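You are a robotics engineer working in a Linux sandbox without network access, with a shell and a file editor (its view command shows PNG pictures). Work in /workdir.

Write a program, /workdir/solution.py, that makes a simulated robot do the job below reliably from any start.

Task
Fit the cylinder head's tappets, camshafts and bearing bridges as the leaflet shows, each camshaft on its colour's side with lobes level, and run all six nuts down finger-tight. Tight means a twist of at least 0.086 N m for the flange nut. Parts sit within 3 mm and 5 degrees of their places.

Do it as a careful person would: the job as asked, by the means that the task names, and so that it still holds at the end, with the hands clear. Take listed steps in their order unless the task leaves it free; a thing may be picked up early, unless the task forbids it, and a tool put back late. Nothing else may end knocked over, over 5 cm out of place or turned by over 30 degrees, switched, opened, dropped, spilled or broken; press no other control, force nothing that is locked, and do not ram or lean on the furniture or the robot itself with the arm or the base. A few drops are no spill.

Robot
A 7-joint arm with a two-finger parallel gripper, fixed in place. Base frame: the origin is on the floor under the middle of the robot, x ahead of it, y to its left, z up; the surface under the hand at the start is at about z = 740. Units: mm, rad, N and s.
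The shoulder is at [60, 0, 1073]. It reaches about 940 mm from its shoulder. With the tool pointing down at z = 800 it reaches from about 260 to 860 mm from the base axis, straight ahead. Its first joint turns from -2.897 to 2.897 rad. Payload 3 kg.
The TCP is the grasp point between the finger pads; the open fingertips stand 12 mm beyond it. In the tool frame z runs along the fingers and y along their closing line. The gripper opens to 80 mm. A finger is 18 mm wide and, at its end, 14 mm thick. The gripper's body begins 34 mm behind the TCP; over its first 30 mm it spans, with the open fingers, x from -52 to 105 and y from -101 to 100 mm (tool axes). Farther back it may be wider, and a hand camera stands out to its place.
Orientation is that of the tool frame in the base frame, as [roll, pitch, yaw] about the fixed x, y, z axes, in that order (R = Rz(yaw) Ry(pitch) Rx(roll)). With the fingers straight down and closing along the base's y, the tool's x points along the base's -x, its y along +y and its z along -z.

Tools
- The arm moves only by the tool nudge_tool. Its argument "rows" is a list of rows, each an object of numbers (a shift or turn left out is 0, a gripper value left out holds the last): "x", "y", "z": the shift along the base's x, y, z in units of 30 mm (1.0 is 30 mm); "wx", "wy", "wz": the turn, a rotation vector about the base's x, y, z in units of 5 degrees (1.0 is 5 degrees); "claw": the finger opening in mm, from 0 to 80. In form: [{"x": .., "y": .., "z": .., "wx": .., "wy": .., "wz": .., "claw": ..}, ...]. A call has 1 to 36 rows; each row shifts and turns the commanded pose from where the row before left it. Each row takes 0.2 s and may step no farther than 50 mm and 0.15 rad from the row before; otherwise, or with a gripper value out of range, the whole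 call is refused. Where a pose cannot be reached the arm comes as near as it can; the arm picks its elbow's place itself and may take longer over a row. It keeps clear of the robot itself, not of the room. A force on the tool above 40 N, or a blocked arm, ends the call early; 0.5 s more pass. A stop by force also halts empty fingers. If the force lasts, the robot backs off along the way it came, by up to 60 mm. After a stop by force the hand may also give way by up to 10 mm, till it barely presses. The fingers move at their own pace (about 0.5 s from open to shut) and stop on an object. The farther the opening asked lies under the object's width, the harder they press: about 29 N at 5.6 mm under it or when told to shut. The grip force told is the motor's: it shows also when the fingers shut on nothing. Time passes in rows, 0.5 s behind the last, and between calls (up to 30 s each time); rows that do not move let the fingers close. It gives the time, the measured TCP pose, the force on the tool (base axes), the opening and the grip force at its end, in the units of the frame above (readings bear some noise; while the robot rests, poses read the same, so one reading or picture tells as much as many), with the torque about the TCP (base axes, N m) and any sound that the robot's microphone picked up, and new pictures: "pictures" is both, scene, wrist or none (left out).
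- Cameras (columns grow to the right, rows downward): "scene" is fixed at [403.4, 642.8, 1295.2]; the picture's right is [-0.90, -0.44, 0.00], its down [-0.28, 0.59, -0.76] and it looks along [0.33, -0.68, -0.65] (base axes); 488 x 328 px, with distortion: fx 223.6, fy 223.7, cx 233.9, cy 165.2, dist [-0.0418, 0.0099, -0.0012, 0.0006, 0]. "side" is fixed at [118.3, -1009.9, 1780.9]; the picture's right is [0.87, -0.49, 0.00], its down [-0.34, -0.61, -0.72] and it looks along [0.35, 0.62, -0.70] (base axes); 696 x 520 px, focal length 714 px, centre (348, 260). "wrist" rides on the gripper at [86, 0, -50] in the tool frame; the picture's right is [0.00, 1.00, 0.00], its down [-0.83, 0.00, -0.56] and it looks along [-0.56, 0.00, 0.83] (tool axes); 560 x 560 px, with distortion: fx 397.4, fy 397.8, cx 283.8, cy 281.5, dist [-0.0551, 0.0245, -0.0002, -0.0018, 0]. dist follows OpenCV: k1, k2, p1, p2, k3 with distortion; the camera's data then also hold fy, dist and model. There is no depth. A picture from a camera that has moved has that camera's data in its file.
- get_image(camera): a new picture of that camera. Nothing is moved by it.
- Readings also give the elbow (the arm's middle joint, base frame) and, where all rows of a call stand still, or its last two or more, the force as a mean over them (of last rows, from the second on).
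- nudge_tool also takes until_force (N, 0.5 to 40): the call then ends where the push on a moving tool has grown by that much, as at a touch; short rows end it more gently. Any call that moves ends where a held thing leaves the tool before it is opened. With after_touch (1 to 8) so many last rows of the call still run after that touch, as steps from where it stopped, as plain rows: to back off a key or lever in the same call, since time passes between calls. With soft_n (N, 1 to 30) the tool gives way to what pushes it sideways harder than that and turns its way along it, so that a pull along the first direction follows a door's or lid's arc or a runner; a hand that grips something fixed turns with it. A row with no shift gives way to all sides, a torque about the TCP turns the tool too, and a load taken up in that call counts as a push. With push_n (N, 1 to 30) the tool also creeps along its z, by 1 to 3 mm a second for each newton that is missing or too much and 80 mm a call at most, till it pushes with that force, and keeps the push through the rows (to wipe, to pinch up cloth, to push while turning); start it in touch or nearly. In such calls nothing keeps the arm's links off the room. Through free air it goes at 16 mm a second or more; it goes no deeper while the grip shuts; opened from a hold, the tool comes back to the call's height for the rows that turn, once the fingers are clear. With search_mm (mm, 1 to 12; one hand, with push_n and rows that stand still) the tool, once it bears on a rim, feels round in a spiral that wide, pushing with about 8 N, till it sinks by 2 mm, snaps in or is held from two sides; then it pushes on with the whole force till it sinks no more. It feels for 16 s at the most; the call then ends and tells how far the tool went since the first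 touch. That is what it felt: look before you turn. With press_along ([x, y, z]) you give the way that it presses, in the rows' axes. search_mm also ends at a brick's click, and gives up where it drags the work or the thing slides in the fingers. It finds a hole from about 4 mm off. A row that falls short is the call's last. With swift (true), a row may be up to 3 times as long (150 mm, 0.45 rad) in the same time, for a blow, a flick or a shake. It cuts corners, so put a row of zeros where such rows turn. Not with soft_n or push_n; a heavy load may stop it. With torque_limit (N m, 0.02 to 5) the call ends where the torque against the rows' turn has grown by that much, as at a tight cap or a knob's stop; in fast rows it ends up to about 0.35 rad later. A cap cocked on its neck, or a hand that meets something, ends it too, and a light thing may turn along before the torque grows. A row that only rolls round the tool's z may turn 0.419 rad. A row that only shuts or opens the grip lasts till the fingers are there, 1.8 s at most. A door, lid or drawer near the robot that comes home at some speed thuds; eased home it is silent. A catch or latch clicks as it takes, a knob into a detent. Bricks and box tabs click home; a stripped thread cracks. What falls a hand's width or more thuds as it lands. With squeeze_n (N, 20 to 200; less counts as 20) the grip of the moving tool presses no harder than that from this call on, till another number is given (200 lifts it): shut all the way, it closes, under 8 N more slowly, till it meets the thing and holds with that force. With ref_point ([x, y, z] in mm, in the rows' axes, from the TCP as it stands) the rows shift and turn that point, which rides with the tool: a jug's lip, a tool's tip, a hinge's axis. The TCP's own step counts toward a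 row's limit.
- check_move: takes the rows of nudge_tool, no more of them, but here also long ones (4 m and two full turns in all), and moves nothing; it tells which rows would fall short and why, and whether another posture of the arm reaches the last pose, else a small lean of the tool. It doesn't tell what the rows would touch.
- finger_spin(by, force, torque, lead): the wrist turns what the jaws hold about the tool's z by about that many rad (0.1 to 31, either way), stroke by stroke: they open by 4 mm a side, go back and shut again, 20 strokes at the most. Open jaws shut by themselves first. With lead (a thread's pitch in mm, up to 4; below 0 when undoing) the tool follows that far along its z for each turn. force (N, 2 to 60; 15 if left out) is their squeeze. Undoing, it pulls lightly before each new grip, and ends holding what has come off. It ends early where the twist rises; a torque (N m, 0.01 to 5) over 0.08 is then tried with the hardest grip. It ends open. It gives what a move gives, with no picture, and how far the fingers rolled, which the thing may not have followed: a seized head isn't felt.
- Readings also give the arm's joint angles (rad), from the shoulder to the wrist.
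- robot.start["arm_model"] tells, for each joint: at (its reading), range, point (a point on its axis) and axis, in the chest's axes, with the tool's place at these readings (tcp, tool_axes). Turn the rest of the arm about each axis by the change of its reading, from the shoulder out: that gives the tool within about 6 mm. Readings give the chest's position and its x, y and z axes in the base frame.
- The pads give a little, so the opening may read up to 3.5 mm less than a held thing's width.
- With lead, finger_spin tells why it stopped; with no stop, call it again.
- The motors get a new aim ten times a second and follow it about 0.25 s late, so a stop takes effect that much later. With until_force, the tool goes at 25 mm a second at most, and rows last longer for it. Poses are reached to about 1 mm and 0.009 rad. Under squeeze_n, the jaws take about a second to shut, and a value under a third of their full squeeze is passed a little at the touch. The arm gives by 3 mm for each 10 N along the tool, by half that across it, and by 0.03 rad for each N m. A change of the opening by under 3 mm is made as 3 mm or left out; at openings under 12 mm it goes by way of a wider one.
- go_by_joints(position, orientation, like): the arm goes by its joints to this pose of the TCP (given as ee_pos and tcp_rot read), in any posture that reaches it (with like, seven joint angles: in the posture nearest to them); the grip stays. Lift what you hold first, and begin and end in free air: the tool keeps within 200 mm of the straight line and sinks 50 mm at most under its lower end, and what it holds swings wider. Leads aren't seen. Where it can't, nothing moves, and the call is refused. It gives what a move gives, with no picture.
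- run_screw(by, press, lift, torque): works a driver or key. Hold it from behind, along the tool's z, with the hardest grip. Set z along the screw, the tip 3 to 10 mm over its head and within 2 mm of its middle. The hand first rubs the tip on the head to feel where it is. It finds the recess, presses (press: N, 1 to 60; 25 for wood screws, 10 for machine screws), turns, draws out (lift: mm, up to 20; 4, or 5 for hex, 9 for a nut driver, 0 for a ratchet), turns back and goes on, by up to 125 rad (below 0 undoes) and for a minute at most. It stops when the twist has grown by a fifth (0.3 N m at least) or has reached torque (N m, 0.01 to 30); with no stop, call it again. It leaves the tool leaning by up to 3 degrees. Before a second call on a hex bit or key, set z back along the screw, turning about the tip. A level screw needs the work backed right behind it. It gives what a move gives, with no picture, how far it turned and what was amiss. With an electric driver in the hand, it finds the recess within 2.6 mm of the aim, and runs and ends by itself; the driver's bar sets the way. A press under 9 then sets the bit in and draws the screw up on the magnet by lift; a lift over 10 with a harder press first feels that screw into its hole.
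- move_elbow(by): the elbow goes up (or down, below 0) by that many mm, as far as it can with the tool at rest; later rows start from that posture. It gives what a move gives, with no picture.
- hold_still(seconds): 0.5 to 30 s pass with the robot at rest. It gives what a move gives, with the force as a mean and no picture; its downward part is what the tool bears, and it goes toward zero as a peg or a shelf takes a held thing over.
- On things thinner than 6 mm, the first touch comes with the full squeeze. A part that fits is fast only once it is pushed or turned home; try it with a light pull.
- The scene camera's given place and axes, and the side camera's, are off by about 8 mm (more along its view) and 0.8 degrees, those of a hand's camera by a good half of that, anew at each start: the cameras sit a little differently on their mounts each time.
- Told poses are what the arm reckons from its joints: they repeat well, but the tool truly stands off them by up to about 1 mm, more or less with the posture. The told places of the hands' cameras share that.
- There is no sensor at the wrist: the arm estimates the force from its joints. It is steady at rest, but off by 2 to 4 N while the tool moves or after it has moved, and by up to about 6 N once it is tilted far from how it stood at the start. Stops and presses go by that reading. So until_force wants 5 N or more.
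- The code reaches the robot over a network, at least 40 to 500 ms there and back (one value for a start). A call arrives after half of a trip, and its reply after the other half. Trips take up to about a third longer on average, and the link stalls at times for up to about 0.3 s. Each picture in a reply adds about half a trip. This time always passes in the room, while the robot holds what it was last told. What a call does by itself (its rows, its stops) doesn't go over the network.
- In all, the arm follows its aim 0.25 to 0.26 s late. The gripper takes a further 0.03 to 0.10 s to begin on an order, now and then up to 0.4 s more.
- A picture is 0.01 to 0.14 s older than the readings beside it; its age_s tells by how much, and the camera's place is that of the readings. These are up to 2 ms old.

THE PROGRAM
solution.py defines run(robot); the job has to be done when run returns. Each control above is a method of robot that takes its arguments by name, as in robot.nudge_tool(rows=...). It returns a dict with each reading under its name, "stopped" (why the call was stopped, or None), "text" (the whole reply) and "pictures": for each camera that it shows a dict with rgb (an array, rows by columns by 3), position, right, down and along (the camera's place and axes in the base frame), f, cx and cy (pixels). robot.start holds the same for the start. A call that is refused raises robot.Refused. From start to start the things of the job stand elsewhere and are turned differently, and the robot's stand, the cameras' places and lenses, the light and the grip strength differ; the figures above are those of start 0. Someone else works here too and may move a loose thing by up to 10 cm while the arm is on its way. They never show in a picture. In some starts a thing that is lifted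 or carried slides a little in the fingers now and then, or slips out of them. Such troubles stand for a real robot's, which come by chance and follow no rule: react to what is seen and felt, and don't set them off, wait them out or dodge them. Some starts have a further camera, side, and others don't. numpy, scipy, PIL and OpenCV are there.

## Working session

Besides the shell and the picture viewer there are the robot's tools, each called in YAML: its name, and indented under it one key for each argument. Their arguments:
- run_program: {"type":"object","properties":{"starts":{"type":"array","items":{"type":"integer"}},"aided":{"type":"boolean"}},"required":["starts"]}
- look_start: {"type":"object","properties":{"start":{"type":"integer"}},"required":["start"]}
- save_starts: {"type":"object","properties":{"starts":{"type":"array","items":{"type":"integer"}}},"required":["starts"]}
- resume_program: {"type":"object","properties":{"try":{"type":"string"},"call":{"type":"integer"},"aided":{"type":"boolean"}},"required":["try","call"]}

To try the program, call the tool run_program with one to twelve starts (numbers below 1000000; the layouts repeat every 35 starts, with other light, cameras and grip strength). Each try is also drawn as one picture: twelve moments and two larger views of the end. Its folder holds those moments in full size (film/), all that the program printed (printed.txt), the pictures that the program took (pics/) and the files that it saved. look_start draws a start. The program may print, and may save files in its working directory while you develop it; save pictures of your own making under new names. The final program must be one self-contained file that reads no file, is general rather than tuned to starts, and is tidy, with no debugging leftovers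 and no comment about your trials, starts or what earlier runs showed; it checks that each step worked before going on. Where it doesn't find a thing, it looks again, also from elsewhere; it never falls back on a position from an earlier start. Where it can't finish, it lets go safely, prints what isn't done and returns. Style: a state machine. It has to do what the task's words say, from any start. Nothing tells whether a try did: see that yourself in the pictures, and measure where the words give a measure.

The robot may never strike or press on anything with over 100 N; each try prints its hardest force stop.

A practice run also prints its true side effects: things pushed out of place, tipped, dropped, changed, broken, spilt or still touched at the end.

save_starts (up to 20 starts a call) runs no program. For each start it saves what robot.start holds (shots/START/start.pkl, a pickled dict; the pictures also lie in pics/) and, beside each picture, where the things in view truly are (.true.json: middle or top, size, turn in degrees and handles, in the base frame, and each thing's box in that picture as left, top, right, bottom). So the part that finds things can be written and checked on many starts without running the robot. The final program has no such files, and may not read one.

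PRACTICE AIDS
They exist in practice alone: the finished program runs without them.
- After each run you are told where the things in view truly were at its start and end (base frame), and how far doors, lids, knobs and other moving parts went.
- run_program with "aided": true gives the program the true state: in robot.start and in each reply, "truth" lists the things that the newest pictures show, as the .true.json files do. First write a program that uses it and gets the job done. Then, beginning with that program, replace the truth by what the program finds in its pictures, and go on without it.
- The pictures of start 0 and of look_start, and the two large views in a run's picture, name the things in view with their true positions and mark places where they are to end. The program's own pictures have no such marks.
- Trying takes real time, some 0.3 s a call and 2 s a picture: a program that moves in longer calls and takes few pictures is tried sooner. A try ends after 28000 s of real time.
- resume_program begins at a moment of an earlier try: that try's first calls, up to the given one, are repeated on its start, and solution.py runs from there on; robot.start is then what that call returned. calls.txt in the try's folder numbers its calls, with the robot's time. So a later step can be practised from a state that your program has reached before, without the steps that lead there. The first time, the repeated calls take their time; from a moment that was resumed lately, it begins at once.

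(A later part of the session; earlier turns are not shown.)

```bash
cd /workdir; cat /tmp/p1 /tmp/p2; ls /tmp/bash_jobs.1000/964901bd2e11; ps aux | grep t_plan | head; ls src
```

```text
0 16 blue tappet[-340.  115.] c4.1 p-10 r-0 y0 ; red tappet[-277.  171.] c4.2 p-10 r0 y0 ; red tappet[-179.  103.] c4.0 p-10 r-0 y0 ; bridge[-210.  -58.] c16.3 p-22 r-0 y-72 ASIDE drag; bridge[-251.   44.] c6.4 p-0 r-0 y0 ASIDE fit; bridge[-280.   50.] c5.0 p-0 r-0 y0 ASIDE fit; bridge[-280.   50.] c5.0 p-0 r-0 y0 ASIDE fit; bridge[-280.   50.] c5.0 p-0 r-0 y0 ASIDE fit; bridge[-280.   50.] c5.0 p-0 r-0 y0 ASIDE fit; bridge[-280.   50.] c5.0 p-0 r-0 y0 ASIDE fit; bridge[-280.   50.] c5.0 p-0 r-0 y0 ASIDE fit; bridge[-280.   50.] c5.0 p-0 r-0 y0 ASIDE fit; bridge[-280.   50.] c5.0 p-0 r-0 y0 ASIDE fit; bridge[-280.   50.] c5.0 p-0 r-0 y0 ASIDE fit; bridge[-280.   50.] c5.0 p-0 r-0 y0 ASIDE fit; bridge[-280.   50.] c5.0 p-0 r-0 y0 ASIDE fit; bridge[-280.   50.] c5.0 p-0 r-0 y0 ASIDE fit; bridge[-280.   50.] c5.0 p-0 r-0 y0 ASIDE fit; bridge[-280.   50.] c5.0 p-0 r-0 y0 ASIDE fit; bridge[-280.   50.] c5.0 p-0 r-0 y0 ASIDE fit; bridge[-280.   50.] c5.0 p-0 r-0 y0 ASIDE fit; bridge[-280.   50.] c5.0 p-0 r-0 y0 ASIDE fit; bridge[-280.   50.] c5.0 p-0 r-0 y0 ASIDE fit; bridge[-280.   50.] c5.0 p-0 r-0 y0 ASIDE fit; bridge[-280.   50.] c5.0 p-0 r-0 y0 ASIDE fit; bridge[-280.   50.] c5.0 p-0 r-0 y0 ASIDE fit; bridge[-280.   50.] c5.0 p-0 r-0 y0 ASIDE fit; bridge[-280.   50.] c5.0 p-0 r-0 y0 ASIDE fit; bridge[-280.   50.] c5.0 p-0 r-0 y0 ASIDE fit; bridge[-280.   50.] c5.0 p-0 r-0 y0 ASIDE fit; bridge[-280.   50.] c5.0 p-0 r-0 y0 ASIDE fit
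1 55 blue tappet[-450.   37.] c4.2 p10 r-0 y0 ; blue tappet[-256.   37.] c4.1 p10 r-0 y0 ; blue tappet[-196.  153.] c5.0 p-0 r0 y0 ASIDE fit; blue tappet[-210.   85.] c5.0 p-0 r0 y0 ASIDE fit; blue tappet[-210.   85.] c5.0 p-0 r0 y0 ASIDE fit; blue tappet[-210.   85.] c5.0 p-0 r0 y0 ASIDE fit; blue tappet[-210.   85.] c5.0 p-0 r0 y0 ASIDE fit; blue tappet[-210.   85.] c5.0 p-0 r0 y0 ASIDE fit; blue tappet[-210.   85.] c5.0 p-0 r0 y0 ASIDE fit; blue tappet[-210.   85.] c5.0 p-0 r0 y0 ASIDE fit; blue tappet[-210.   85.] c5.0 p-0 r0 y0 ASIDE fit; blue tappet[-210.   85.] c5.0 p-0 r0 y0 ASIDE fit; blue tappet[-210.   85.] c5.0 p-0 r0 y0 ASIDE fit; blue tappet[-210.   85.] c5.0 p-0 r0 y0 ASIDE fit; blue tappet[-210.   85.] c5.0 p-0 r0 y0 ASIDE fit; blue tappet[-210.   85.] c5.0 p-0 r0 y0 ASIDE fit; blue tappet[-210.   85.] c5.0 p-0 r0 y0 ASIDE fit; blue tappet[-210.   85.] c5.0 p-0 r0 y0 ASIDE fit; blue tappet[-210.   85.] c5.0 p-0 r0 y0 ASIDE fit; blue tappet[-210.   85.] c5.0 p-0 r0 y0 ASIDE fit; blue tappet[-210.   85.] c5.0 p-0 r0 y0 ASIDE fit; blue tappet[-210.   85.] c5.0 p-0 r0 y0 ASIDE fit; blue tappet[-210.   85.] c5.0 p-0 r0 y0 ASIDE fit; blue tappet[-210.   85.] c5.0 p-0 r0 y0 ASIDE fit; blue tappet[-210.   85.] c5.0 p-0 r0 y0 ASIDE fit; blue tappet[-210.   85.] c5.0 p-0 r0 y0 ASIDE fit; blue tappet[-210.   85.] c5.0 p-0 r0 y0 ASIDE fit; blue tappet[-210.   85.] c5.0 p-0 r0 y0 ASIDE fit; blue tappet[-210.   85.] c5.0 p-0 r0 y0 ASIDE fit; blue tappet[-210.   85.] c5.0 p-0 r0 y0 ASIDE fit; blue tappet[-210.   85.] c5.0 p-0 r0 y0 ASIDE fit; blue tappet[-210.   85.] c5.0 p-0 r0 y0 ASIDE fit; blue tappet[-210.   85.] c5.0 p-0 r0 y0 ASIDE fit; blue tappet[-210.   85.] c5.0 p-0 r0 y0 ASIDE fit; blue tappet[-210.   85.] c5.0 p-0 r0 y0 ASIDE fit; blue tappet[-210.   85.] c5.0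 p-0 r0 y0 ASIDE fit; blue tappet[-210.   85.] c5.0 p-0 r0 y0 ASIDE fit; blue tappet[-210.   85.] c5.0 p-0 r0 y0 ASIDE fit; blue tappet[-210.   85.] c5.0 p-0 r0 y0 ASIDE fit; blue tappet[-210.   85.] c5.0 p-0 r0 y0 ASIDE fit
2 52 blue tappet[-263.   13.] c4.7 p10 r0 y0 ; blue tappet[-335.  148.] c5.1 p-0 r-0 y0 ASIDE fit; blue tappet[-385.   85.] c5.0 p-0 r-0 y0 ASIDE fit; blue tappet[-385.   85.] c5.0 p-0 r0 y0 ASIDE fit; blue tappet[-385.   85.] c5.0 p-0 r0 y0 ASIDE fit; blue tappet[-385.   85.] c5.0 p-0 r0 y0 ASIDE fit; blue tappet[-385.   85.] c5.0 p-0 r0 y0 ASIDE fit; blue tappet[-385.   85.] c5.0 p-0 r0 y0 ASIDE fit; blue tappet[-385.   85.] c5.0 p-0 r0 y0 ASIDE fit; blue tappet[-385.   85.] c5.0 p-0 r0 y0 ASIDE fit; blue tappet[-385.   85.] c5.0 p-0 r0 y0 ASIDE fit; blue tappet[-385.   85.] c5.0 p-0 r0 y0 ASIDE fit; blue tappet[-385.   85.] c5.0 p-0 r0 y0 ASIDE fit; blue tappet[-385.   85.] c5.0 p-0 r0 y0 ASIDE fit; blue tappet[-385.   85.] c5.0 p-0 r0 y0 ASIDE fit; blue tappet[-385.   85.] c5.0 p-0 r0 y0 ASIDE fit; blue tappet[-385.   85.] c5.0 p-0 r0 y0 ASIDE fit; blue tappet[-385.   85.] c5.0 p-0 r0 y0 ASIDE fit; blue tappet[-385.   85.] c5.0 p-0 r0 y0 ASIDE fit; blue tappet[-385.   85.] c5.0 p-0 r0 y0 ASIDE fit; blue tappet[-385.   85.] c5.0 p-0 r0 y0 ASIDE fit; blue tappet[-385.   85.] c5.0 p-0 r0 y0 ASIDE fit; blue tappet[-385.   85.] c5.0 p-0 r0 y0 ASIDE fit; blue tappet[-385.   85.] c5.0 p-0 r0 y0 ASIDE fit; blue tappet[-385.   85.] c5.0 p-0 r0 y0 ASIDE fit; blue tappet[-385.   85.] c5.0 p-0 r0 y0 ASIDE fit; blue tappet[-385.   85.] c5.0 p-0 r0 y0 ASIDE fit; blue tappet[-385.   85.] c5.0 p-0 r0 y0 ASIDE fit; blue tappet[-385.   85.] c5.0 p-0 r0 y0 ASIDE fit; blue tappet[-385.   85.] c5.0 p-0 r0 y0 ASIDE fit; blue tappet[-385.   85.] c5.0 p-0 r0 y0 ASIDE fit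; blue tappet[-385.   85.] c5.0 p-0 r0 y0 ASIDE fit; blue tappet[-385.   85.] c5.0 p-0 r0 y0 ASIDE fit; blue tappet[-385.   85.] c5.0 p-0 r0 y0 ASIDE fit; blue tappet[-385.   85.] c5.0 p-0 r0 y0 ASIDE fit; blue tappet[-385.   85.] c5.0 p-0 r0 y0 ASIDE fit; blue tappet[-385.   85.] c5.0 p-0 r0 y0 ASIDE fit; blue tappet[-385.   85.] c5.0 p-0 r0 y0 ASIDE fit; blue tappet[-385.   85.] c5.0 p-0 r0 y0 ASIDE fit
3 24 blue tappet[-304.  -28.] c4.0 p10 r0 y0 ; blue tappet[-225.  169.] c4.8 p10 r0 y0 ; blue tappet[-95. 170.] c5.9 p-0 r-0 y0 ASIDE fit; blue tappet[-210.   50.] c6.5 p-0 r-0 y0 ASIDE fit; blue tappet[-210.   50.] c6.5 p-0 r-0 y0 ASIDE fit; blue tappet[-210.   50.] c6.5 p-0 r-0 y0 ASIDE fit; blue tappet[-210.   50.] c6.5 p-0 r-0 y0 ASIDE fit; blue tappet[-210.   50.] c6.5 p-0 r-0 y0 ASIDE fit; blue tappet[-210.   50.] c6.5 p-0 r-0 y0 ASIDE fit; blue tappet[-210.   50.] c6.5 p-0 r-0 y0 ASIDE fit; blue tappet[-210.   50.] c6.5 p-0 r-0 y0 ASIDE fit; blue tappet[-210.   50.] c6.5 p-0 r-0 y0 ASIDE fit; blue tappet[-210.   50.] c6.5 p-0 r-0 y0 ASIDE fit; blue tappet[-210.   50.] c6.5 p-0 r-0 y0 ASIDE fit; blue tappet[-210.   50.] c6.5 p-0 r-0 y0 ASIDE fit; blue tappet[-210.   50.] c6.5 p-0 r-0 y0 ASIDE fit; blue tappet[-210.   50.] c6.5 p-0 r-0 y0 ASIDE fit; blue tappet[-210.   50.] c6.5 p-0 r-0 y0 ASIDE fit; blue tappet[-210.   50.] c6.5 p-0 r-0 y0 ASIDE fit; blue tappet[-210.   50.] c6.5 p-0 r-0 y0 ASIDE fit; blue tappet[-210.   50.] c6.5 p-0 r-0 y0 ASIDE fit; blue tappet[-210.   50.] c6.5 p-0 r-0 y0 ASIDE fit; blue tappet[-210.   50.] c6.5 p-0 r-0 y0 ASIDE fit; blue tappet[-210.   50.] c6.5 p-0 r-0 y0 ASIDE fit; blue tappet[-210.   50.] c6.5 p-0 r-0 y0 ASIDE fit; blue tappet[-210.   50.] c6.5 p-0 r-0 y0 ASIDE fit; blue tappet[-210.   50.] c6.5 p-0 r-0 y0 ASIDE fit; blue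 tappet[-210.   50.] c6.5 p-0 r-0 y0 ASIDE fit; blue tappet[-210.   50.] c6.5 p-0 r-0 y0 ASIDE fit; blue tappet[-210.   50.] c6.5 p-0 r-0 y0 ASIDE fit; blue tappet[-210.   50.] c6.5 p-0 r-0 y0 ASIDE fit; blue tappet[-210.   50.] c6.5 p-0 r-0 y0 ASIDE fit; blue tappet[-210.   50.] c6.5 p-0 r-0 y0 ASIDE fit; blue tappet[-210.   50.] c6.5 p-0 r-0 y0 ASIDE fit; blue tappet[-210.   50.] c6.5 p-0 r-0 y0 ASIDE fit; blue tappet[-210.   50.] c6.5 p-0 r-0 y0 ASIDE fit; blue tappet[-210.   50.] c6.5 p-0 r-0 y0 ASIDE fit; blue tappet[-210.   50.] c6.5 p-0 r-0 y0 ASIDE fit; blue tappet[-210.   50.] c6.5 p-0 r-0 y0 ASIDE fit
4 26 blue tappet[-187.  116.] c4.5 p10 r-0 y0 ; red tappet[-329.    5.] c4.1 p10 r-0 y0 ; red tappet[-165.   51.] c8.1 p-19 r0 y0 ASIDE fit; red tappet[-175.   50.] c5.9 p-0 r-0 y0 ASIDE fit; red tappet[-175.   50.] c5.9 p-0 r0 y0 ASIDE fit; red tappet[-175.   50.] c5.9 p-0 r-0 y0 ASIDE fit; red tappet[-175.   50.] c5.9 p-0 r-0 y0 ASIDE fit; red tappet[-175.   50.] c5.9 p-0 r-0 y0 ASIDE fit; red tappet[-175.   50.] c5.9 p-0 r-0 y0 ASIDE fit; red tappet[-175.   50.] c5.9 p-0 r-0 y0 ASIDE fit; red tappet[-175.   50.] c5.9 p-0 r-0 y0 ASIDE fit; red tappet[-175.   50.] c5.9 p-0 r-0 y0 ASIDE fit; red tappet[-175.   50.] c5.9 p-0 r-0 y0 ASIDE fit; red tappet[-175.   50.] c5.9 p-0 r-0 y0 ASIDE fit; red tappet[-175.   50.] c5.9 p-0 r-0 y0 ASIDE fit; red tappet[-175.   50.] c5.9 p-0 r-0 y0 ASIDE fit; red tappet[-175.   50.] c5.9 p-0 r-0 y0 ASIDE fit; red tappet[-175.   50.] c5.9 p-0 r-0 y0 ASIDE fit; red tappet[-175.   50.] c5.9 p-0 r-0 y0 ASIDE fit; red tappet[-175.   50.] c5.9 p-0 r-0 y0 ASIDE fit; red tappet[-175.   50.] c5.9 p-0 r-0 y0 ASIDE fit; red tappet[-175.   50.] c5.9 p-0 r-0 y0 ASIDE fit; red tappet[-175.   50.] c5.9 p-0 r-0 y0 ASIDE fit; red tappet[-175.   50.]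 c5.9 p-0 r-0 y0 ASIDE fit; red tappet[-175.   50.] c5.9 p-0 r-0 y0 ASIDE fit; red tappet[-175.   50.] c5.9 p-0 r-0 y0 ASIDE fit; red tappet[-175.   50.] c5.9 p-0 r-0 y0 ASIDE fit; red tappet[-175.   50.] c5.9 p-0 r-0 y0 ASIDE fit; red tappet[-175.   50.] c5.9 p-0 r-0 y0 ASIDE fit; red tappet[-175.   50.] c5.9 p-0 r-0 y0 ASIDE fit; red tappet[-175.   50.] c5.9 p-0 r-0 y0 ASIDE fit; red tappet[-175.   50.] c5.9 p-0 r-0 y0 ASIDE fit; red tappet[-175.   50.] c5.9 p-0 r-0 y0 ASIDE fit; red tappet[-175.   50.] c5.9 p-0 r-0 y0 ASIDE fit; red tappet[-175.   50.] c5.9 p-0 r-0 y0 ASIDE fit
5 54 blue tappet[-440.   -9.] c4.1 p10 r-0 y0 ; blue tappet[-156.  157.] c4.7 p10 r-0 y0 ; blue tappet[-253.  164.] c5.1 p-0 r-0 y0 ASIDE fit; blue tappet[-280.   85.] c5.0 p-0 r-0 y0 ASIDE fit; blue tappet[-280.   85.] c5.0 p-0 r-0 y0 ASIDE fit; blue tappet[-280.   85.] c5.0 p-0 r-0 y0 ASIDE fit; blue tappet[-280.   85.] c5.0 p-0 r-0 y0 ASIDE fit; blue tappet[-280.   85.] c5.0 p-0 r-0 y0 ASIDE fit; blue tappet[-280.   85.] c5.0 p-0 r-0 y0 ASIDE fit; blue tappet[-280.   85.] c5.0 p-0 r-0 y0 ASIDE fit; blue tappet[-280.   85.] c5.0 p-0 r-0 y0 ASIDE fit; blue tappet[-280.   85.] c5.0 p-0 r-0 y0 ASIDE fit; blue tappet[-280.   85.] c5.0 p-0 r-0 y0 ASIDE fit; blue tappet[-280.   85.] c5.0 p-0 r0 y0 ASIDE fit; blue tappet[-280.   85.] c5.0 p-0 r0 y0 ASIDE fit; blue tappet[-280.   85.] c5.0 p-0 r-0 y0 ASIDE fit; blue tappet[-280.   85.] c5.0 p-0 r-0 y0 ASIDE fit; blue tappet[-280.   85.] c5.0 p-0 r-0 y0 ASIDE fit; blue tappet[-280.   85.] c5.0 p-0 r-0 y0 ASIDE fit; blue tappet[-280.   85.] c5.0 p-0 r-0 y0 ASIDE fit; blue tappet[-280.   85.] c5.0 p-0 r-0 y0 ASIDE fit; blue tappet[-280.   85.] c5.0 p-0 r-0 y0 ASIDE fit; blue tappet[-280.   85.] c5.0 p-0 r-0 y0 ASIDE fit; blue tappet[-280.   85.] c5.0 p-0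 r-0 y0 ASIDE fit; blue tappet[-280.   85.] c5.0 p-0 r-0 y0 ASIDE fit; blue tappet[-280.   85.] c5.0 p-0 r-0 y0 ASIDE fit; blue tappet[-280.   85.] c5.0 p-0 r-0 y0 ASIDE fit; blue tappet[-280.   85.] c5.0 p-0 r0 y0 ASIDE fit; blue tappet[-280.   85.] c5.0 p-0 r0 y0 ASIDE fit; blue tappet[-280.   85.] c5.0 p-0 r0 y0 ASIDE fit; blue tappet[-280.   85.] c5.0 p-0 r0 y0 ASIDE fit; blue tappet[-280.   85.] c5.0 p-0 r0 y0 ASIDE fit; blue tappet[-280.   85.] c5.0 p-0 r0 y0 ASIDE fit; blue tappet[-280.   85.] c5.0 p-0 r0 y0 ASIDE fit; blue tappet[-280.   85.] c5.0 p-0 r0 y0 ASIDE fit; blue tappet[-280.   85.] c5.0 p-0 r0 y0 ASIDE fit; blue tappet[-280.   85.] c5.0 p-0 r0 y0 ASIDE fit; blue tappet[-280.   85.] c5.0 p-0 r0 y0 ASIDE fit; blue tappet[-280.   85.] c5.0 p-0 r0 y0 ASIDE fit; blue tappet[-280.   85.] c5.0 p-0 r0 y0 ASIDE fit
6 15 blue tappet[-153.  108.] c6.4 p-19 r0 y0 ; red tappet[-208.   35.] c4.2 p-10 r0 y0 ; red tappet[-156.   28.] c6.3 p-19 r-0 y0 ; red camshaft[285. 103.] c7.0 p-0 r-12 y0 ASIDE fit; bridge[-165. -103.] c10.4 p-0 r-0 y-72 ASIDE drag; bridge[-141. -169.] c5.6 p-0 r-0 y0 ASIDE fit; bridge[-210. -160.] c5.6 p-0 r-0 y0 ASIDE fit; bridge[-210. -160.] c5.6 p-0 r-0 y0 ASIDE fit; bridge[-210. -160.] c5.6 p-0 r-0 y0 ASIDE fit; bridge[-210. -160.] c5.6 p-0 r-0 y0 ASIDE fit; bridge[-210. -160.] c5.6 p-0 r-0 y0 ASIDE fit; bridge[-210. -160.] c5.6 p-0 r-0 y0 ASIDE fit; bridge[-210. -160.] c5.6 p-0 r-0 y0 ASIDE fit; bridge[-210. -160.] c5.6 p-0 r-0 y0 ASIDE fit; bridge[-210. -160.] c5.6 p-0 r-0 y0 ASIDE fit; bridge[-210. -160.] c5.6 p-0 r-0 y0 ASIDE fit; bridge[-210. -160.] c5.6 p-0 r-0 y0 ASIDE fit; bridge[-210. -160.] c5.6 p-0 r-0 y0 ASIDE fit; bridge[-210. -160.] c5.6 p-0 r-0 y0 ASIDE fit; bridge[-210. -160.] c5.6 p-0 r-0 y0 ASIDE fit; bridge[-210. -160.] c5.6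 p-0 r-0 y0 ASIDE fit; bridge[-210. -160.] c5.6 p-0 r-0 y0 ASIDE fit; bridge[-210. -160.] c5.6 p-0 r-0 y0 ASIDE fit; bridge[-210. -160.] c5.6 p-0 r-0 y0 ASIDE fit; bridge[-210. -160.] c5.6 p-0 r-0 y0 ASIDE fit; bridge[-210. -160.] c5.6 p-0 r-0 y0 ASIDE fit; bridge[-210. -160.] c5.6 p-0 r-0 y0 ASIDE fit; bridge[-210. -160.] c5.6 p-0 r-0 y0 ASIDE fit; bridge[-210. -160.] c5.6 p-0 r-0 y0 ASIDE fit; bridge[-210. -160.] c5.6 p-0 r-0 y0 ASIDE fit; bridge[-210. -160.] c5.6 p-0 r-0 y0 ASIDE fit
7 55 blue tappet[-268.   25.] c4.7 p10 r0 y0 ; blue tappet[-349.  165.] c5.1 p-0 r0 y0 ASIDE fit; blue tappet[-280.   85.] c5.0 p-0 r0 y0 ASIDE fit; blue tappet[-280.   85.] c5.0 p-0 r-0 y0 ASIDE fit; blue tappet[-280.   85.] c5.0 p-0 r-0 y0 ASIDE fit; blue tappet[-280.   85.] c5.0 p-0 r-0 y0 ASIDE fit; blue tappet[-280.   85.] c5.0 p-0 r-0 y0 ASIDE fit; blue tappet[-280.   85.] c5.0 p-0 r-0 y0 ASIDE fit; blue tappet[-280.   85.] c5.0 p-0 r-0 y0 ASIDE fit; blue tappet[-280.   85.] c5.0 p-0 r-0 y0 ASIDE fit; blue tappet[-280.   85.] c5.0 p-0 r-0 y0 ASIDE fit; blue tappet[-280.   85.] c5.0 p-0 r-0 y0 ASIDE fit; blue tappet[-280.   85.] c5.0 p-0 r-0 y0 ASIDE fit; blue tappet[-280.   85.] c5.0 p-0 r-0 y0 ASIDE fit; blue tappet[-280.   85.] c5.0 p-0 r-0 y0 ASIDE fit; blue tappet[-280.   85.] c5.0 p-0 r-0 y0 ASIDE fit; blue tappet[-280.   85.] c5.0 p-0 r-0 y0 ASIDE fit; blue tappet[-280.   85.] c5.0 p-0 r-0 y0 ASIDE fit; blue tappet[-280.   85.] c5.0 p-0 r-0 y0 ASIDE fit; blue tappet[-280.   85.] c5.0 p-0 r-0 y0 ASIDE fit; blue tappet[-280.   85.] c5.0 p-0 r-0 y0 ASIDE fit; blue tappet[-280.   85.] c5.0 p-0 r-0 y0 ASIDE fit; blue tappet[-280.   85.] c5.0 p-0 r-0 y0 ASIDE fit; blue tappet[-280.   85.] c5.0 p-0 r-0 y0 ASIDE fit; blue tappet[-280.   85.] c5.0 p-0 r-0 y0 ASIDE fit; blue tappet[-280.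   85.] c5.0 p-0 r-0 y0 ASIDE fit; blue tappet[-280.   85.] c5.0 p-0 r-0 y0 ASIDE fit; blue tappet[-280.   85.] c5.0 p-0 r-0 y0 ASIDE fit; blue tappet[-280.   85.] c5.0 p-0 r-0 y0 ASIDE fit; blue tappet[-280.   85.] c5.0 p-0 r-0 y0 ASIDE fit; blue tappet[-280.   85.] c5.0 p-0 r-0 y0 ASIDE fit; blue tappet[-280.   85.] c5.0 p-0 r-0 y0 ASIDE fit; blue tappet[-280.   85.] c5.0 p-0 r-0 y0 ASIDE fit; blue tappet[-280.   85.] c5.0 p-0 r-0 y0 ASIDE fit; blue tappet[-280.   85.] c5.0 p-0 r-0 y0 ASIDE fit; blue tappet[-280.   85.] c5.0 p-0 r-0 y0 ASIDE fit; blue tappet[-280.   85.] c5.0 p-0 r-0 y0 ASIDE fit; blue tappet[-280.   85.] c5.0 p-0 r-0 y0 ASIDE fit; blue tappet[-280.   85.] c5.0 p-0 r-0 y0 ASIDE fit
8 40 blue tappet[-355.  167.] c4.7 p10 r-0 y0 ; blue tappet[-183.  135.] c5.3 p-0 r-0 y0 ASIDE fit; blue tappet[-210.   85.] c5.0 p-0 r-0 y0 ASIDE fit; blue tappet[-210.   85.] c5.0 p-0 r0 y0 ASIDE fit; blue tappet[-210.   85.] c5.0 p-0 r-0 y0 ASIDE fit; blue tappet[-210.   85.] c5.0 p-0 r-0 y0 ASIDE fit; blue tappet[-210.   85.] c5.0 p-0 r-0 y0 ASIDE fit; blue tappet[-210.   85.] c5.0 p-0 r-0 y0 ASIDE fit; blue tappet[-210.   85.] c5.0 p-0 r0 y0 ASIDE fit; blue tappet[-210.   85.] c5.0 p-0 r0 y0 ASIDE fit; blue tappet[-210.   85.] c5.0 p-0 r0 y0 ASIDE fit; blue tappet[-210.   85.] c5.0 p-0 r0 y0 ASIDE fit; blue tappet[-210.   85.] c5.0 p-0 r0 y0 ASIDE fit; blue tappet[-210.   85.] c5.0 p-0 r0 y0 ASIDE fit; blue tappet[-210.   85.] c5.0 p-0 r0 y0 ASIDE fit; blue tappet[-210.   85.] c5.0 p-0 r0 y0 ASIDE fit; blue tappet[-210.   85.] c5.0 p-0 r0 y0 ASIDE fit; blue tappet[-210.   85.] c5.0 p-0 r0 y0 ASIDE fit; blue tappet[-210.   85.] c5.0 p-0 r0 y0 ASIDE fit; blue tappet[-210.   85.] c5.0 p-0 r0 y0 ASIDE fit; blue tappet[-210.   85.] c5.0 p-0 r0 y0 ASIDE fit; blue tappet[-210.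   85.] c5.0 p-0 r0 y0 ASIDE fit; blue tappet[-210.   85.] c5.0 p-0 r0 y0 ASIDE fit; blue tappet[-210.   85.] c5.0 p-0 r0 y0 ASIDE fit; blue tappet[-210.   85.] c5.0 p-0 r0 y0 ASIDE fit; blue tappet[-210.   85.] c5.0 p-0 r0 y0 ASIDE fit; blue tappet[-210.   85.] c5.0 p-0 r0 y0 ASIDE fit; blue tappet[-210.   85.] c5.0 p-0 r0 y0 ASIDE fit; blue tappet[-210.   85.] c5.0 p-0 r0 y0 ASIDE fit; blue tappet[-210.   85.] c5.0 p-0 r0 y0 ASIDE fit; blue tappet[-210.   85.] c5.0 p-0 r0 y0 ASIDE fit; blue tappet[-210.   85.] c5.0 p-0 r0 y0 ASIDE fit; blue tappet[-210.   85.] c5.0 p-0 r0 y0 ASIDE fit; blue tappet[-210.   85.] c5.0 p-0 r0 y0 ASIDE fit; blue tappet[-210.   85.] c5.0 p-0 r0 y0 ASIDE fit; blue tappet[-210.   85.] c5.0 p-0 r0 y0 ASIDE fit; blue tappet[-210.   85.] c5.0 p-0 r0 y0 ASIDE fit; blue tappet[-210.   85.] c5.0 p-0 r0 y0 ASIDE fit; blue tappet[-210.   85.] c5.0 p-0 r0 y0 ASIDE fit
< truncated lines 11-30 >
....] c5.1 p-0 r-0 y0 ASIDE fit; red tappet[-245.  -90.] c5.0 p-0 r-0 y0 ASIDE fit; red tappet[-245.  -90.] c5.0 p-0 r-0 y0 ASIDE fit; red tappet[-245.  -90.] c5.0 p-0 r-0 y0 ASIDE fit; red tappet[-245.  -90.] c5.0 p-0 r-0 y0 ASIDE fit; red tappet[-245.  -90.] c5.0 p-0 r-0 y0 ASIDE fit; red tappet[-245.  -90.] c5.0 p-0 r-0 y0 ASIDE fit; red tappet[-245.  -90.] c5.0 p-0 r-0 y0 ASIDE fit; red tappet[-245.  -90.] c5.0 p-0 r-0 y0 ASIDE fit; red tappet[-245.  -90.] c5.0 p-0 r-0 y0 ASIDE fit; red tappet[-245.  -90.] c5.0 p-0 r-0 y0 ASIDE fit; red tappet[-245.  -90.] c5.0 p-0 r-0 y0 ASIDE fit; red tappet[-245.  -90.] c5.0 p-0 r-0 y0 ASIDE fit; red tappet[-245.  -90.] c5.0 p-0 r-0 y0 ASIDE fit; red tappet[-245.  -90.] c5.0 p-0 r-0 y0 ASIDE fit; red tappet[-245.  -90.] c5.0 p-0 r-0 y0 ASIDE fit; red tappet[-245.  -90.] c5.0 p-0 r-0 y0 ASIDE fit; red tappet[-245.  -90.] c5.0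 p-0 r-0 y0 ASIDE fit; red tappet[-245.  -90.] c5.0 p-0 r-0 y0 ASIDE fit; red tappet[-245.  -90.] c5.0 p-0 r-0 y0 ASIDE fit; red tappet[-245.  -90.] c5.0 p-0 r-0 y0 ASIDE fit; red tappet[-245.  -90.] c5.0 p-0 r-0 y0 ASIDE fit; red tappet[-245.  -90.] c5.0 p-0 r-0 y0 ASIDE fit; red tappet[-245.  -90.] c5.0 p-0 r-0 y0 ASIDE fit; red tappet[-245.  -90.] c5.0 p-0 r-0 y0 ASIDE fit; red tappet[-245.  -90.] c5.0 p-0 r-0 y0 ASIDE fit; red tappet[-245.  -90.] c5.0 p-0 r-0 y0 ASIDE fit; red tappet[-245.  -90.] c5.0 p-0 r-0 y0 ASIDE fit; red tappet[-245.  -90.] c5.0 p-0 r-0 y0 ASIDE fit; red tappet[-245.  -90.] c5.0 p-0 r-0 y0 ASIDE fit; red tappet[-245.  -90.] c5.0 p-0 r-0 y0 ASIDE fit; red tappet[-245.  -90.] c5.0 p-0 r-0 y0 ASIDE fit
29 49 blue tappet[-393.   37.] c4.0 p10 r-0 y0 ; blue tappet[-281.  -15.] c4.7 p10 r0 y0 ; blue tappet[-347.  182.] c5.1 p-0 r-0 y0 ASIDE fit; blue tappet[-350.   85.] c5.0 p-0 r0 y0 ASIDE fit; blue tappet[-350.   85.] c5.0 p-0 r0 y0 ASIDE fit; blue tappet[-350.   85.] c5.0 p-0 r0 y0 ASIDE fit; blue tappet[-350.   85.] c5.0 p-0 r0 y0 ASIDE fit; blue tappet[-350.   85.] c5.0 p-0 r0 y0 ASIDE fit; blue tappet[-350.   85.] c5.0 p-0 r0 y0 ASIDE fit; blue tappet[-350.   85.] c5.0 p-0 r0 y0 ASIDE fit; blue tappet[-350.   85.] c5.0 p-0 r0 y0 ASIDE fit; blue tappet[-350.   85.] c5.0 p-0 r0 y0 ASIDE fit; blue tappet[-350.   85.] c5.0 p-0 r0 y0 ASIDE fit; blue tappet[-350.   85.] c5.0 p-0 r0 y0 ASIDE fit; blue tappet[-350.   85.] c5.0 p-0 r0 y0 ASIDE fit; blue tappet[-350.   85.] c5.0 p-0 r0 y0 ASIDE fit; blue tappet[-350.   85.] c5.0 p-0 r0 y0 ASIDE fit; blue tappet[-350.   85.] c5.0 p-0 r0 y0 ASIDE fit; blue tappet[-350.   85.] c5.0 p-0 r0 y0 ASIDE fit; blue tappet[-350.   85.] c5.0 p-0 r0 y0 ASIDE fit; blue tappet[-350.   85.] c5.0 p-0 r0 y0 ASIDE fit; blue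 tappet[-350.   85.] c5.0 p-0 r0 y0 ASIDE fit; blue tappet[-350.   85.] c5.0 p-0 r0 y0 ASIDE fit; blue tappet[-350.   85.] c5.0 p-0 r0 y0 ASIDE fit; blue tappet[-350.   85.] c5.0 p-0 r0 y0 ASIDE fit; blue tappet[-350.   85.] c5.0 p-0 r0 y0 ASIDE fit; blue tappet[-350.   85.] c5.0 p-0 r0 y0 ASIDE fit; blue tappet[-350.   85.] c5.0 p-0 r0 y0 ASIDE fit; blue tappet[-350.   85.] c5.0 p-0 r0 y0 ASIDE fit; blue tappet[-350.   85.] c5.0 p-0 r0 y0 ASIDE fit; blue tappet[-350.   85.] c5.0 p-0 r0 y0 ASIDE fit; blue tappet[-350.   85.] c5.0 p-0 r0 y0 ASIDE fit; blue tappet[-350.   85.] c5.0 p-0 r0 y0 ASIDE fit; blue tappet[-350.   85.] c5.0 p-0 r0 y0 ASIDE fit; blue tappet[-350.   85.] c5.0 p-0 r0 y0 ASIDE fit; blue tappet[-350.   85.] c5.0 p-0 r0 y0 ASIDE fit; blue tappet[-350.   85.] c5.0 p-0 r0 y0 ASIDE fit; blue tappet[-350.   85.] c5.0 p-0 r0 y0 ASIDE fit; blue tappet[-350.   85.] c5.0 p-0 r0 y0 ASIDE fit; blue tappet[-350.   85.] c5.0 p-0 r0 y0 ASIDE fit
30 43 blue tappet[-152.   63.] c8.1 p-19 r-0 y0 ; red tappet[-218.   -7.] c4.0 p-10 r-0 y0 ; red tappet[-270.  152.] c5.1 p-0 r-0 y0 ASIDE fit; red tappet[-280.   85.] c5.0 p-0 r-0 y0 ASIDE fit; red tappet[-280.   85.] c5.0 p-0 r0 y0 ASIDE fit; red tappet[-280.   85.] c5.0 p-0 r0 y0 ASIDE fit; red tappet[-280.   85.] c5.0 p-0 r0 y0 ASIDE fit; red tappet[-280.   85.] c5.0 p-0 r0 y0 ASIDE fit; red tappet[-280.   85.] c5.0 p-0 r0 y0 ASIDE fit; red tappet[-280.   85.] c5.0 p-0 r0 y0 ASIDE fit; red tappet[-280.   85.] c5.0 p-0 r0 y0 ASIDE fit; red tappet[-280.   85.] c5.0 p-0 r0 y0 ASIDE fit; red tappet[-280.   85.] c5.0 p-0 r0 y0 ASIDE fit; red tappet[-280.   85.] c5.0 p-0 r0 y0 ASIDE fit; red tappet[-280.   85.] c5.0 p-0 r0 y0 ASIDE fit; red tappet[-280.   85.] c5.0 p-0 r0 y0 ASIDE fit; red tappet[-280.   85.] c5.0 p-0 r0 y0 ASIDE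 fit; red tappet[-280.   85.] c5.0 p-0 r0 y0 ASIDE fit; red tappet[-280.   85.] c5.0 p-0 r0 y0 ASIDE fit; red tappet[-280.   85.] c5.0 p-0 r0 y0 ASIDE fit; red tappet[-280.   85.] c5.0 p-0 r0 y0 ASIDE fit; red tappet[-280.   85.] c5.0 p-0 r0 y0 ASIDE fit; red tappet[-280.   85.] c5.0 p-0 r0 y0 ASIDE fit; red tappet[-280.   85.] c5.0 p-0 r0 y0 ASIDE fit; red tappet[-280.   85.] c5.0 p-0 r0 y0 ASIDE fit; red tappet[-280.   85.] c5.0 p-0 r0 y0 ASIDE fit; red tappet[-280.   85.] c5.0 p-0 r0 y0 ASIDE fit; red tappet[-280.   85.] c5.0 p-0 r0 y0 ASIDE fit; red tappet[-280.   85.] c5.0 p-0 r0 y0 ASIDE fit; red tappet[-280.   85.] c5.0 p-0 r0 y0 ASIDE fit; red tappet[-280.   85.] c5.0 p-0 r0 y0 ASIDE fit; red tappet[-280.   85.] c5.0 p-0 r0 y0 ASIDE fit; red tappet[-280.   85.] c5.0 p-0 r0 y0 ASIDE fit; red tappet[-280.   85.] c5.0 p-0 r0 y0 ASIDE fit; red tappet[-280.   85.] c5.0 p-0 r0 y0 ASIDE fit; red tappet[-280.   85.] c5.0 p-0 r0 y0 ASIDE fit
31 42 blue tappet[-274.  200.] c8.1 p-19 r0 y0 ASIDE fit; blue tappet[-245.   50.] c5.2 p-0 r-0 y0 ASIDE fit; blue tappet[-245.   50.] c5.0 p-0 r-0 y0 ASIDE fit; blue tappet[-245.   50.] c5.0 p-0 r0 y0 ASIDE fit; blue tappet[-245.   50.] c5.0 p-0 r0 y0 ASIDE fit; blue tappet[-245.   50.] c5.0 p-0 r0 y0 ASIDE fit; blue tappet[-245.   50.] c5.0 p-0 r0 y0 ASIDE fit; blue tappet[-245.   50.] c5.0 p-0 r0 y0 ASIDE fit; blue tappet[-245.   50.] c5.0 p-0 r0 y0 ASIDE fit; blue tappet[-245.   50.] c5.0 p-0 r0 y0 ASIDE fit; blue tappet[-245.   50.] c5.0 p-0 r0 y0 ASIDE fit; blue tappet[-245.   50.] c5.0 p-0 r0 y0 ASIDE fit; blue tappet[-245.   50.] c5.0 p-0 r0 y0 ASIDE fit; blue tappet[-245.   50.] c5.0 p-0 r0 y0 ASIDE fit; blue tappet[-245.   50.] c5.0 p-0 r0 y0 ASIDE fit; blue tappet[-245.   50.] c5.0 p-0 r0 y0 ASIDE fit; blue tappet[-245.   50.]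 c5.0 p-0 r0 y0 ASIDE fit; blue tappet[-245.   50.] c5.0 p-0 r0 y0 ASIDE fit; blue tappet[-245.   50.] c5.0 p-0 r0 y0 ASIDE fit; blue tappet[-245.   50.] c5.0 p-0 r0 y0 ASIDE fit; blue tappet[-245.   50.] c5.0 p-0 r0 y0 ASIDE fit; blue tappet[-245.   50.] c5.0 p-0 r0 y0 ASIDE fit; blue tappet[-245.   50.] c5.0 p-0 r0 y0 ASIDE fit; blue tappet[-245.   50.] c5.0 p-0 r0 y0 ASIDE fit; blue tappet[-245.   50.] c5.0 p-0 r0 y0 ASIDE fit; blue tappet[-245.   50.] c5.0 p-0 r0 y0 ASIDE fit; blue tappet[-245.   50.] c5.0 p-0 r0 y0 ASIDE fit; blue tappet[-245.   50.] c5.0 p-0 r0 y0 ASIDE fit; blue tappet[-245.   50.] c5.0 p-0 r0 y0 ASIDE fit; blue tappet[-245.   50.] c5.0 p-0 r0 y0 ASIDE fit; blue tappet[-245.   50.] c5.0 p-0 r0 y0 ASIDE fit; blue tappet[-245.   50.] c5.0 p-0 r0 y0 ASIDE fit; blue tappet[-245.   50.] c5.0 p-0 r0 y0 ASIDE fit; blue tappet[-245.   50.] c5.0 p-0 r0 y0 ASIDE fit; blue tappet[-245.   50.] c5.0 p-0 r0 y0 ASIDE fit; blue tappet[-245.   50.] c5.0 p-0 r0 y0 ASIDE fit; blue tappet[-245.   50.] c5.0 p-0 r0 y0 ASIDE fit; blue tappet[-245.   50.] c5.0 p-0 r0 y0 ASIDE fit
32 41 blue tappet[-198.  139.] c4.0 p10 r-0 y0 ; blue tappet[-434.   22.] c4.7 p10 r-0 y0 ; blue tappet[-271.   53.] c5.1 p-0 r0 y0 ASIDE fit; blue tappet[-280.   50.] c5.0 p-0 r0 y0 ASIDE fit; blue tappet[-280.   50.] c5.0 p-0 r0 y0 ASIDE fit; blue tappet[-280.   50.] c5.0 p-0 r0 y0 ASIDE fit; blue tappet[-280.   50.] c5.0 p-0 r0 y0 ASIDE fit; blue tappet[-280.   50.] c5.0 p-0 r0 y0 ASIDE fit; blue tappet[-280.   50.] c5.0 p-0 r0 y0 ASIDE fit; blue tappet[-280.   50.] c5.0 p-0 r0 y0 ASIDE fit; blue tappet[-280.   50.] c5.0 p-0 r0 y0 ASIDE fit; blue tappet[-280.   50.] c5.0 p-0 r0 y0 ASIDE fit; blue tappet[-280.   50.] c5.0 p-0 r0 y0 ASIDE fit; blue tappet[-280.   50.] c5.0 p-0 r0 y0 ASIDE fit;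 blue tappet[-280.   50.] c5.0 p-0 r0 y0 ASIDE fit; blue tappet[-280.   50.] c5.0 p-0 r0 y0 ASIDE fit; blue tappet[-280.   50.] c5.0 p-0 r0 y0 ASIDE fit; blue tappet[-280.   50.] c5.0 p-0 r0 y0 ASIDE fit; blue tappet[-280.   50.] c5.0 p-0 r0 y0 ASIDE fit; blue tappet[-280.   50.] c5.0 p-0 r0 y0 ASIDE fit; blue tappet[-280.   50.] c5.0 p-0 r0 y0 ASIDE fit; blue tappet[-280.   50.] c5.0 p-0 r0 y0 ASIDE fit; blue tappet[-280.   50.] c5.0 p-0 r0 y0 ASIDE fit; blue tappet[-280.   50.] c5.0 p-0 r0 y0 ASIDE fit; blue tappet[-280.   50.] c5.0 p-0 r0 y0 ASIDE fit; blue tappet[-280.   50.] c5.0 p-0 r0 y0 ASIDE fit; blue tappet[-280.   50.] c5.0 p-0 r0 y0 ASIDE fit; blue tappet[-280.   50.] c5.0 p-0 r0 y0 ASIDE fit; blue tappet[-280.   50.] c5.0 p-0 r0 y0 ASIDE fit; blue tappet[-280.   50.] c5.0 p-0 r0 y0 ASIDE fit; blue tappet[-280.   50.] c5.0 p-0 r0 y0 ASIDE fit; blue tappet[-280.   50.] c5.0 p-0 r0 y0 ASIDE fit; blue tappet[-280.   50.] c5.0 p-0 r0 y0 ASIDE fit; blue tappet[-280.   50.] c5.0 p-0 r0 y0 ASIDE fit; blue tappet[-280.   50.] c5.0 p-0 r0 y0 ASIDE fit; blue tappet[-280.   50.] c5.0 p-0 r0 y0 ASIDE fit; blue tappet[-280.   50.] c5.0 p-0 r0 y0 ASIDE fit; blue tappet[-280.   50.] c5.0 p-0 r0 y0 ASIDE fit; blue tappet[-280.   50.] c5.0 p-0 r0 y0 ASIDE fit; blue tappet[-280.   50.] c5.0 p-0 r0 y0 ASIDE fit
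33 23 blue tappet[-286.   25.] c4.4 p-10 r-0 y0 ; blue tappet[-130.  158.] c5.0 p10 r0 y0 ; STUCK blue tappet [array([-149.,   56.])]; red tappet[-226.  157.] c4.0 p-10 r-0 y0 ; red tappet[-291.  162.] c4.1 p10 r0 y0 ; red tappet[-233.   24.] c5.0 p-0 r0 y0 ASIDE fit; red tappet[-245.   15.] c5.0 p-0 r0 y0 ASIDE fit; red tappet[-245.   15.] c5.0 p-0 r0 y0 ASIDE fit; red tappet[-245.   15.] c5.0 p-0 r0 y0 ASIDE fit; red tappet[-245.   15.] c5.0 p-0 r0 y0 ASIDE fit; red tappet[-245.   15.] c5.0 p-0 r0 y0 ASIDE fit; red tappet[-245.   15.] c5.0 p-0 r0 y0 ASIDE fit; red tappet[-245.   15.] c5.0 p-0 r0 y0 ASIDE fit; red tappet[-245.   15.] c5.0 p-0 r0 y0 ASIDE fit; red tappet[-245.   15.] c5.0 p-0 r0 y0 ASIDE fit; red tappet[-245.   15.] c5.0 p-0 r0 y0 ASIDE fit; red tappet[-245.   15.] c5.0 p-0 r0 y0 ASIDE fit; red tappet[-245.   15.] c5.0 p-0 r0 y0 ASIDE fit; red tappet[-245.   15.] c5.0 p-0 r0 y0 ASIDE fit; red tappet[-245.   15.] c5.0 p-0 r0 y0 ASIDE fit; red tappet[-245.   15.] c5.0 p-0 r0 y0 ASIDE fit; red tappet[-245.   15.] c5.0 p-0 r0 y0 ASIDE fit; red tappet[-245.   15.] c5.0 p-0 r0 y0 ASIDE fit; red tappet[-245.   15.] c5.0 p-0 r0 y0 ASIDE fit; red tappet[-245.   15.] c5.0 p-0 r0 y0 ASIDE fit; red tappet[-245.   15.] c5.0 p-0 r0 y0 ASIDE fit; red tappet[-245.   15.] c5.0 p-0 r0 y0 ASIDE fit; red tappet[-245.   15.] c5.0 p-0 r0 y0 ASIDE fit; red tappet[-245.   15.] c5.0 p-0 r0 y0 ASIDE fit; red tappet[-245.   15.] c5.0 p-0 r0 y0 ASIDE fit; red tappet[-245.   15.] c5.0 p-0 r0 y0 ASIDE fit; red tappet[-245.   15.] c5.0 p-0 r0 y0 ASIDE fit; red tappet[-245.   15.] c5.0 p-0 r0 y0 ASIDE fit; red tappet[-245.   15.] c5.0 p-0 r0 y0 ASIDE fit; red tappet[-245.   15.] c5.0 p-0 r0 y0 ASIDE fit; red tappet[-245.   15.] c5.0 p-0 r0 y0 ASIDE fit; red tappet[-245.   15.] c5.0 p-0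 r0 y0 ASIDE fit; red tappet[-245.   15.] c5.0 p-0 r0 y0 ASIDE fit
34 44 blue tappet[-146.  104.] c12.6 p45 r-0 y0 ASIDE fit; blue tappet[-210.   85.] c4.4 p-10 r0 y0 ; red tappet[-276.   88.] c5.0 p-0 r-0 y0 ASIDE fit; red tappet[-280.   85.] c5.0 p-0 r-0 y0 ASIDE fit; red tappet[-280.   85.] c5.0 p-0 r0 y0 ASIDE fit; red tappet[-280.   85.] c5.0 p-0 r0 y0 ASIDE fit; red tappet[-280.   85.] c5.0 p-0 r0 y0 ASIDE fit; red tappet[-280.   85.] c5.0 p-0 r0 y0 ASIDE fit; red tappet[-280.   85.] c5.0 p-0 r0 y0 ASIDE fit; red tappet[-280.   85.] c5.0 p-0 r0 y0 ASIDE fit; red tappet[-280.   85.] c5.0 p-0 r0 y0 ASIDE fit; red tappet[-280.   85.] c5.0 p-0 r0 y0 ASIDE fit; red tappet[-280.   85.] c5.0 p-0 r0 y0 ASIDE fit; red tappet[-280.   85.] c5.0 p-0 r0 y0 ASIDE fit; red tappet[-280.   85.] c5.0 p-0 r0 y0 ASIDE fit; red tappet[-280.   85.] c5.0 p-0 r0 y0 ASIDE fit; red tappet[-280.   85.] c5.0 p-0 r0 y0 ASIDE fit; red tappet[-280.   85.] c5.0 p-0 r0 y0 ASIDE fit; red tappet[-280.   85.] c5.0 p-0 r0 y0 ASIDE fit; red tappet[-280.   85.] c5.0 p-0 r0 y0 ASIDE fit; red tappet[-280.   85.] c5.0 p-0 r0 y0 ASIDE fit; red tappet[-280.   85.] c5.0 p-0 r0 y0 ASIDE fit; red tappet[-280.   85.] c5.0 p-0 r0 y0 ASIDE fit; red tappet[-280.   85.] c5.0 p-0 r0 y0 ASIDE fit; red tappet[-280.   85.] c5.0 p-0 r0 y0 ASIDE fit; red tappet[-280.   85.] c5.0 p-0 r0 y0 ASIDE fit; red tappet[-280.   85.] c5.0 p-0 r0 y0 ASIDE fit; red tappet[-280.   85.] c5.0 p-0 r0 y0 ASIDE fit; red tappet[-280.   85.] c5.0 p-0 r0 y0 ASIDE fit; red tappet[-280.   85.] c5.0 p-0 r0 y0 ASIDE fit; red tappet[-280.   85.] c5.0 p-0 r0 y0 ASIDE fit; red tappet[-280.   85.] c5.0 p-0 r0 y0 ASIDE fit; red tappet[-280.   85.] c5.0 p-0 r0 y0 ASIDE fit; red tappet[-280.   85.] c5.0 p-0 r0 y0 ASIDE fit; red tappet[-280.   85.] c5.0 p-0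 r0 y0 ASIDE fit
pid
rc
stderr
stdout
waiter
agent     2700  0.0  0.0   4320  2652 ?        S    20:09   0:00 grep t_plan
a_geometry.py
b_shapes.py
c_vision.py
d_arm.py
e_kinds.py
f_bench.py
```

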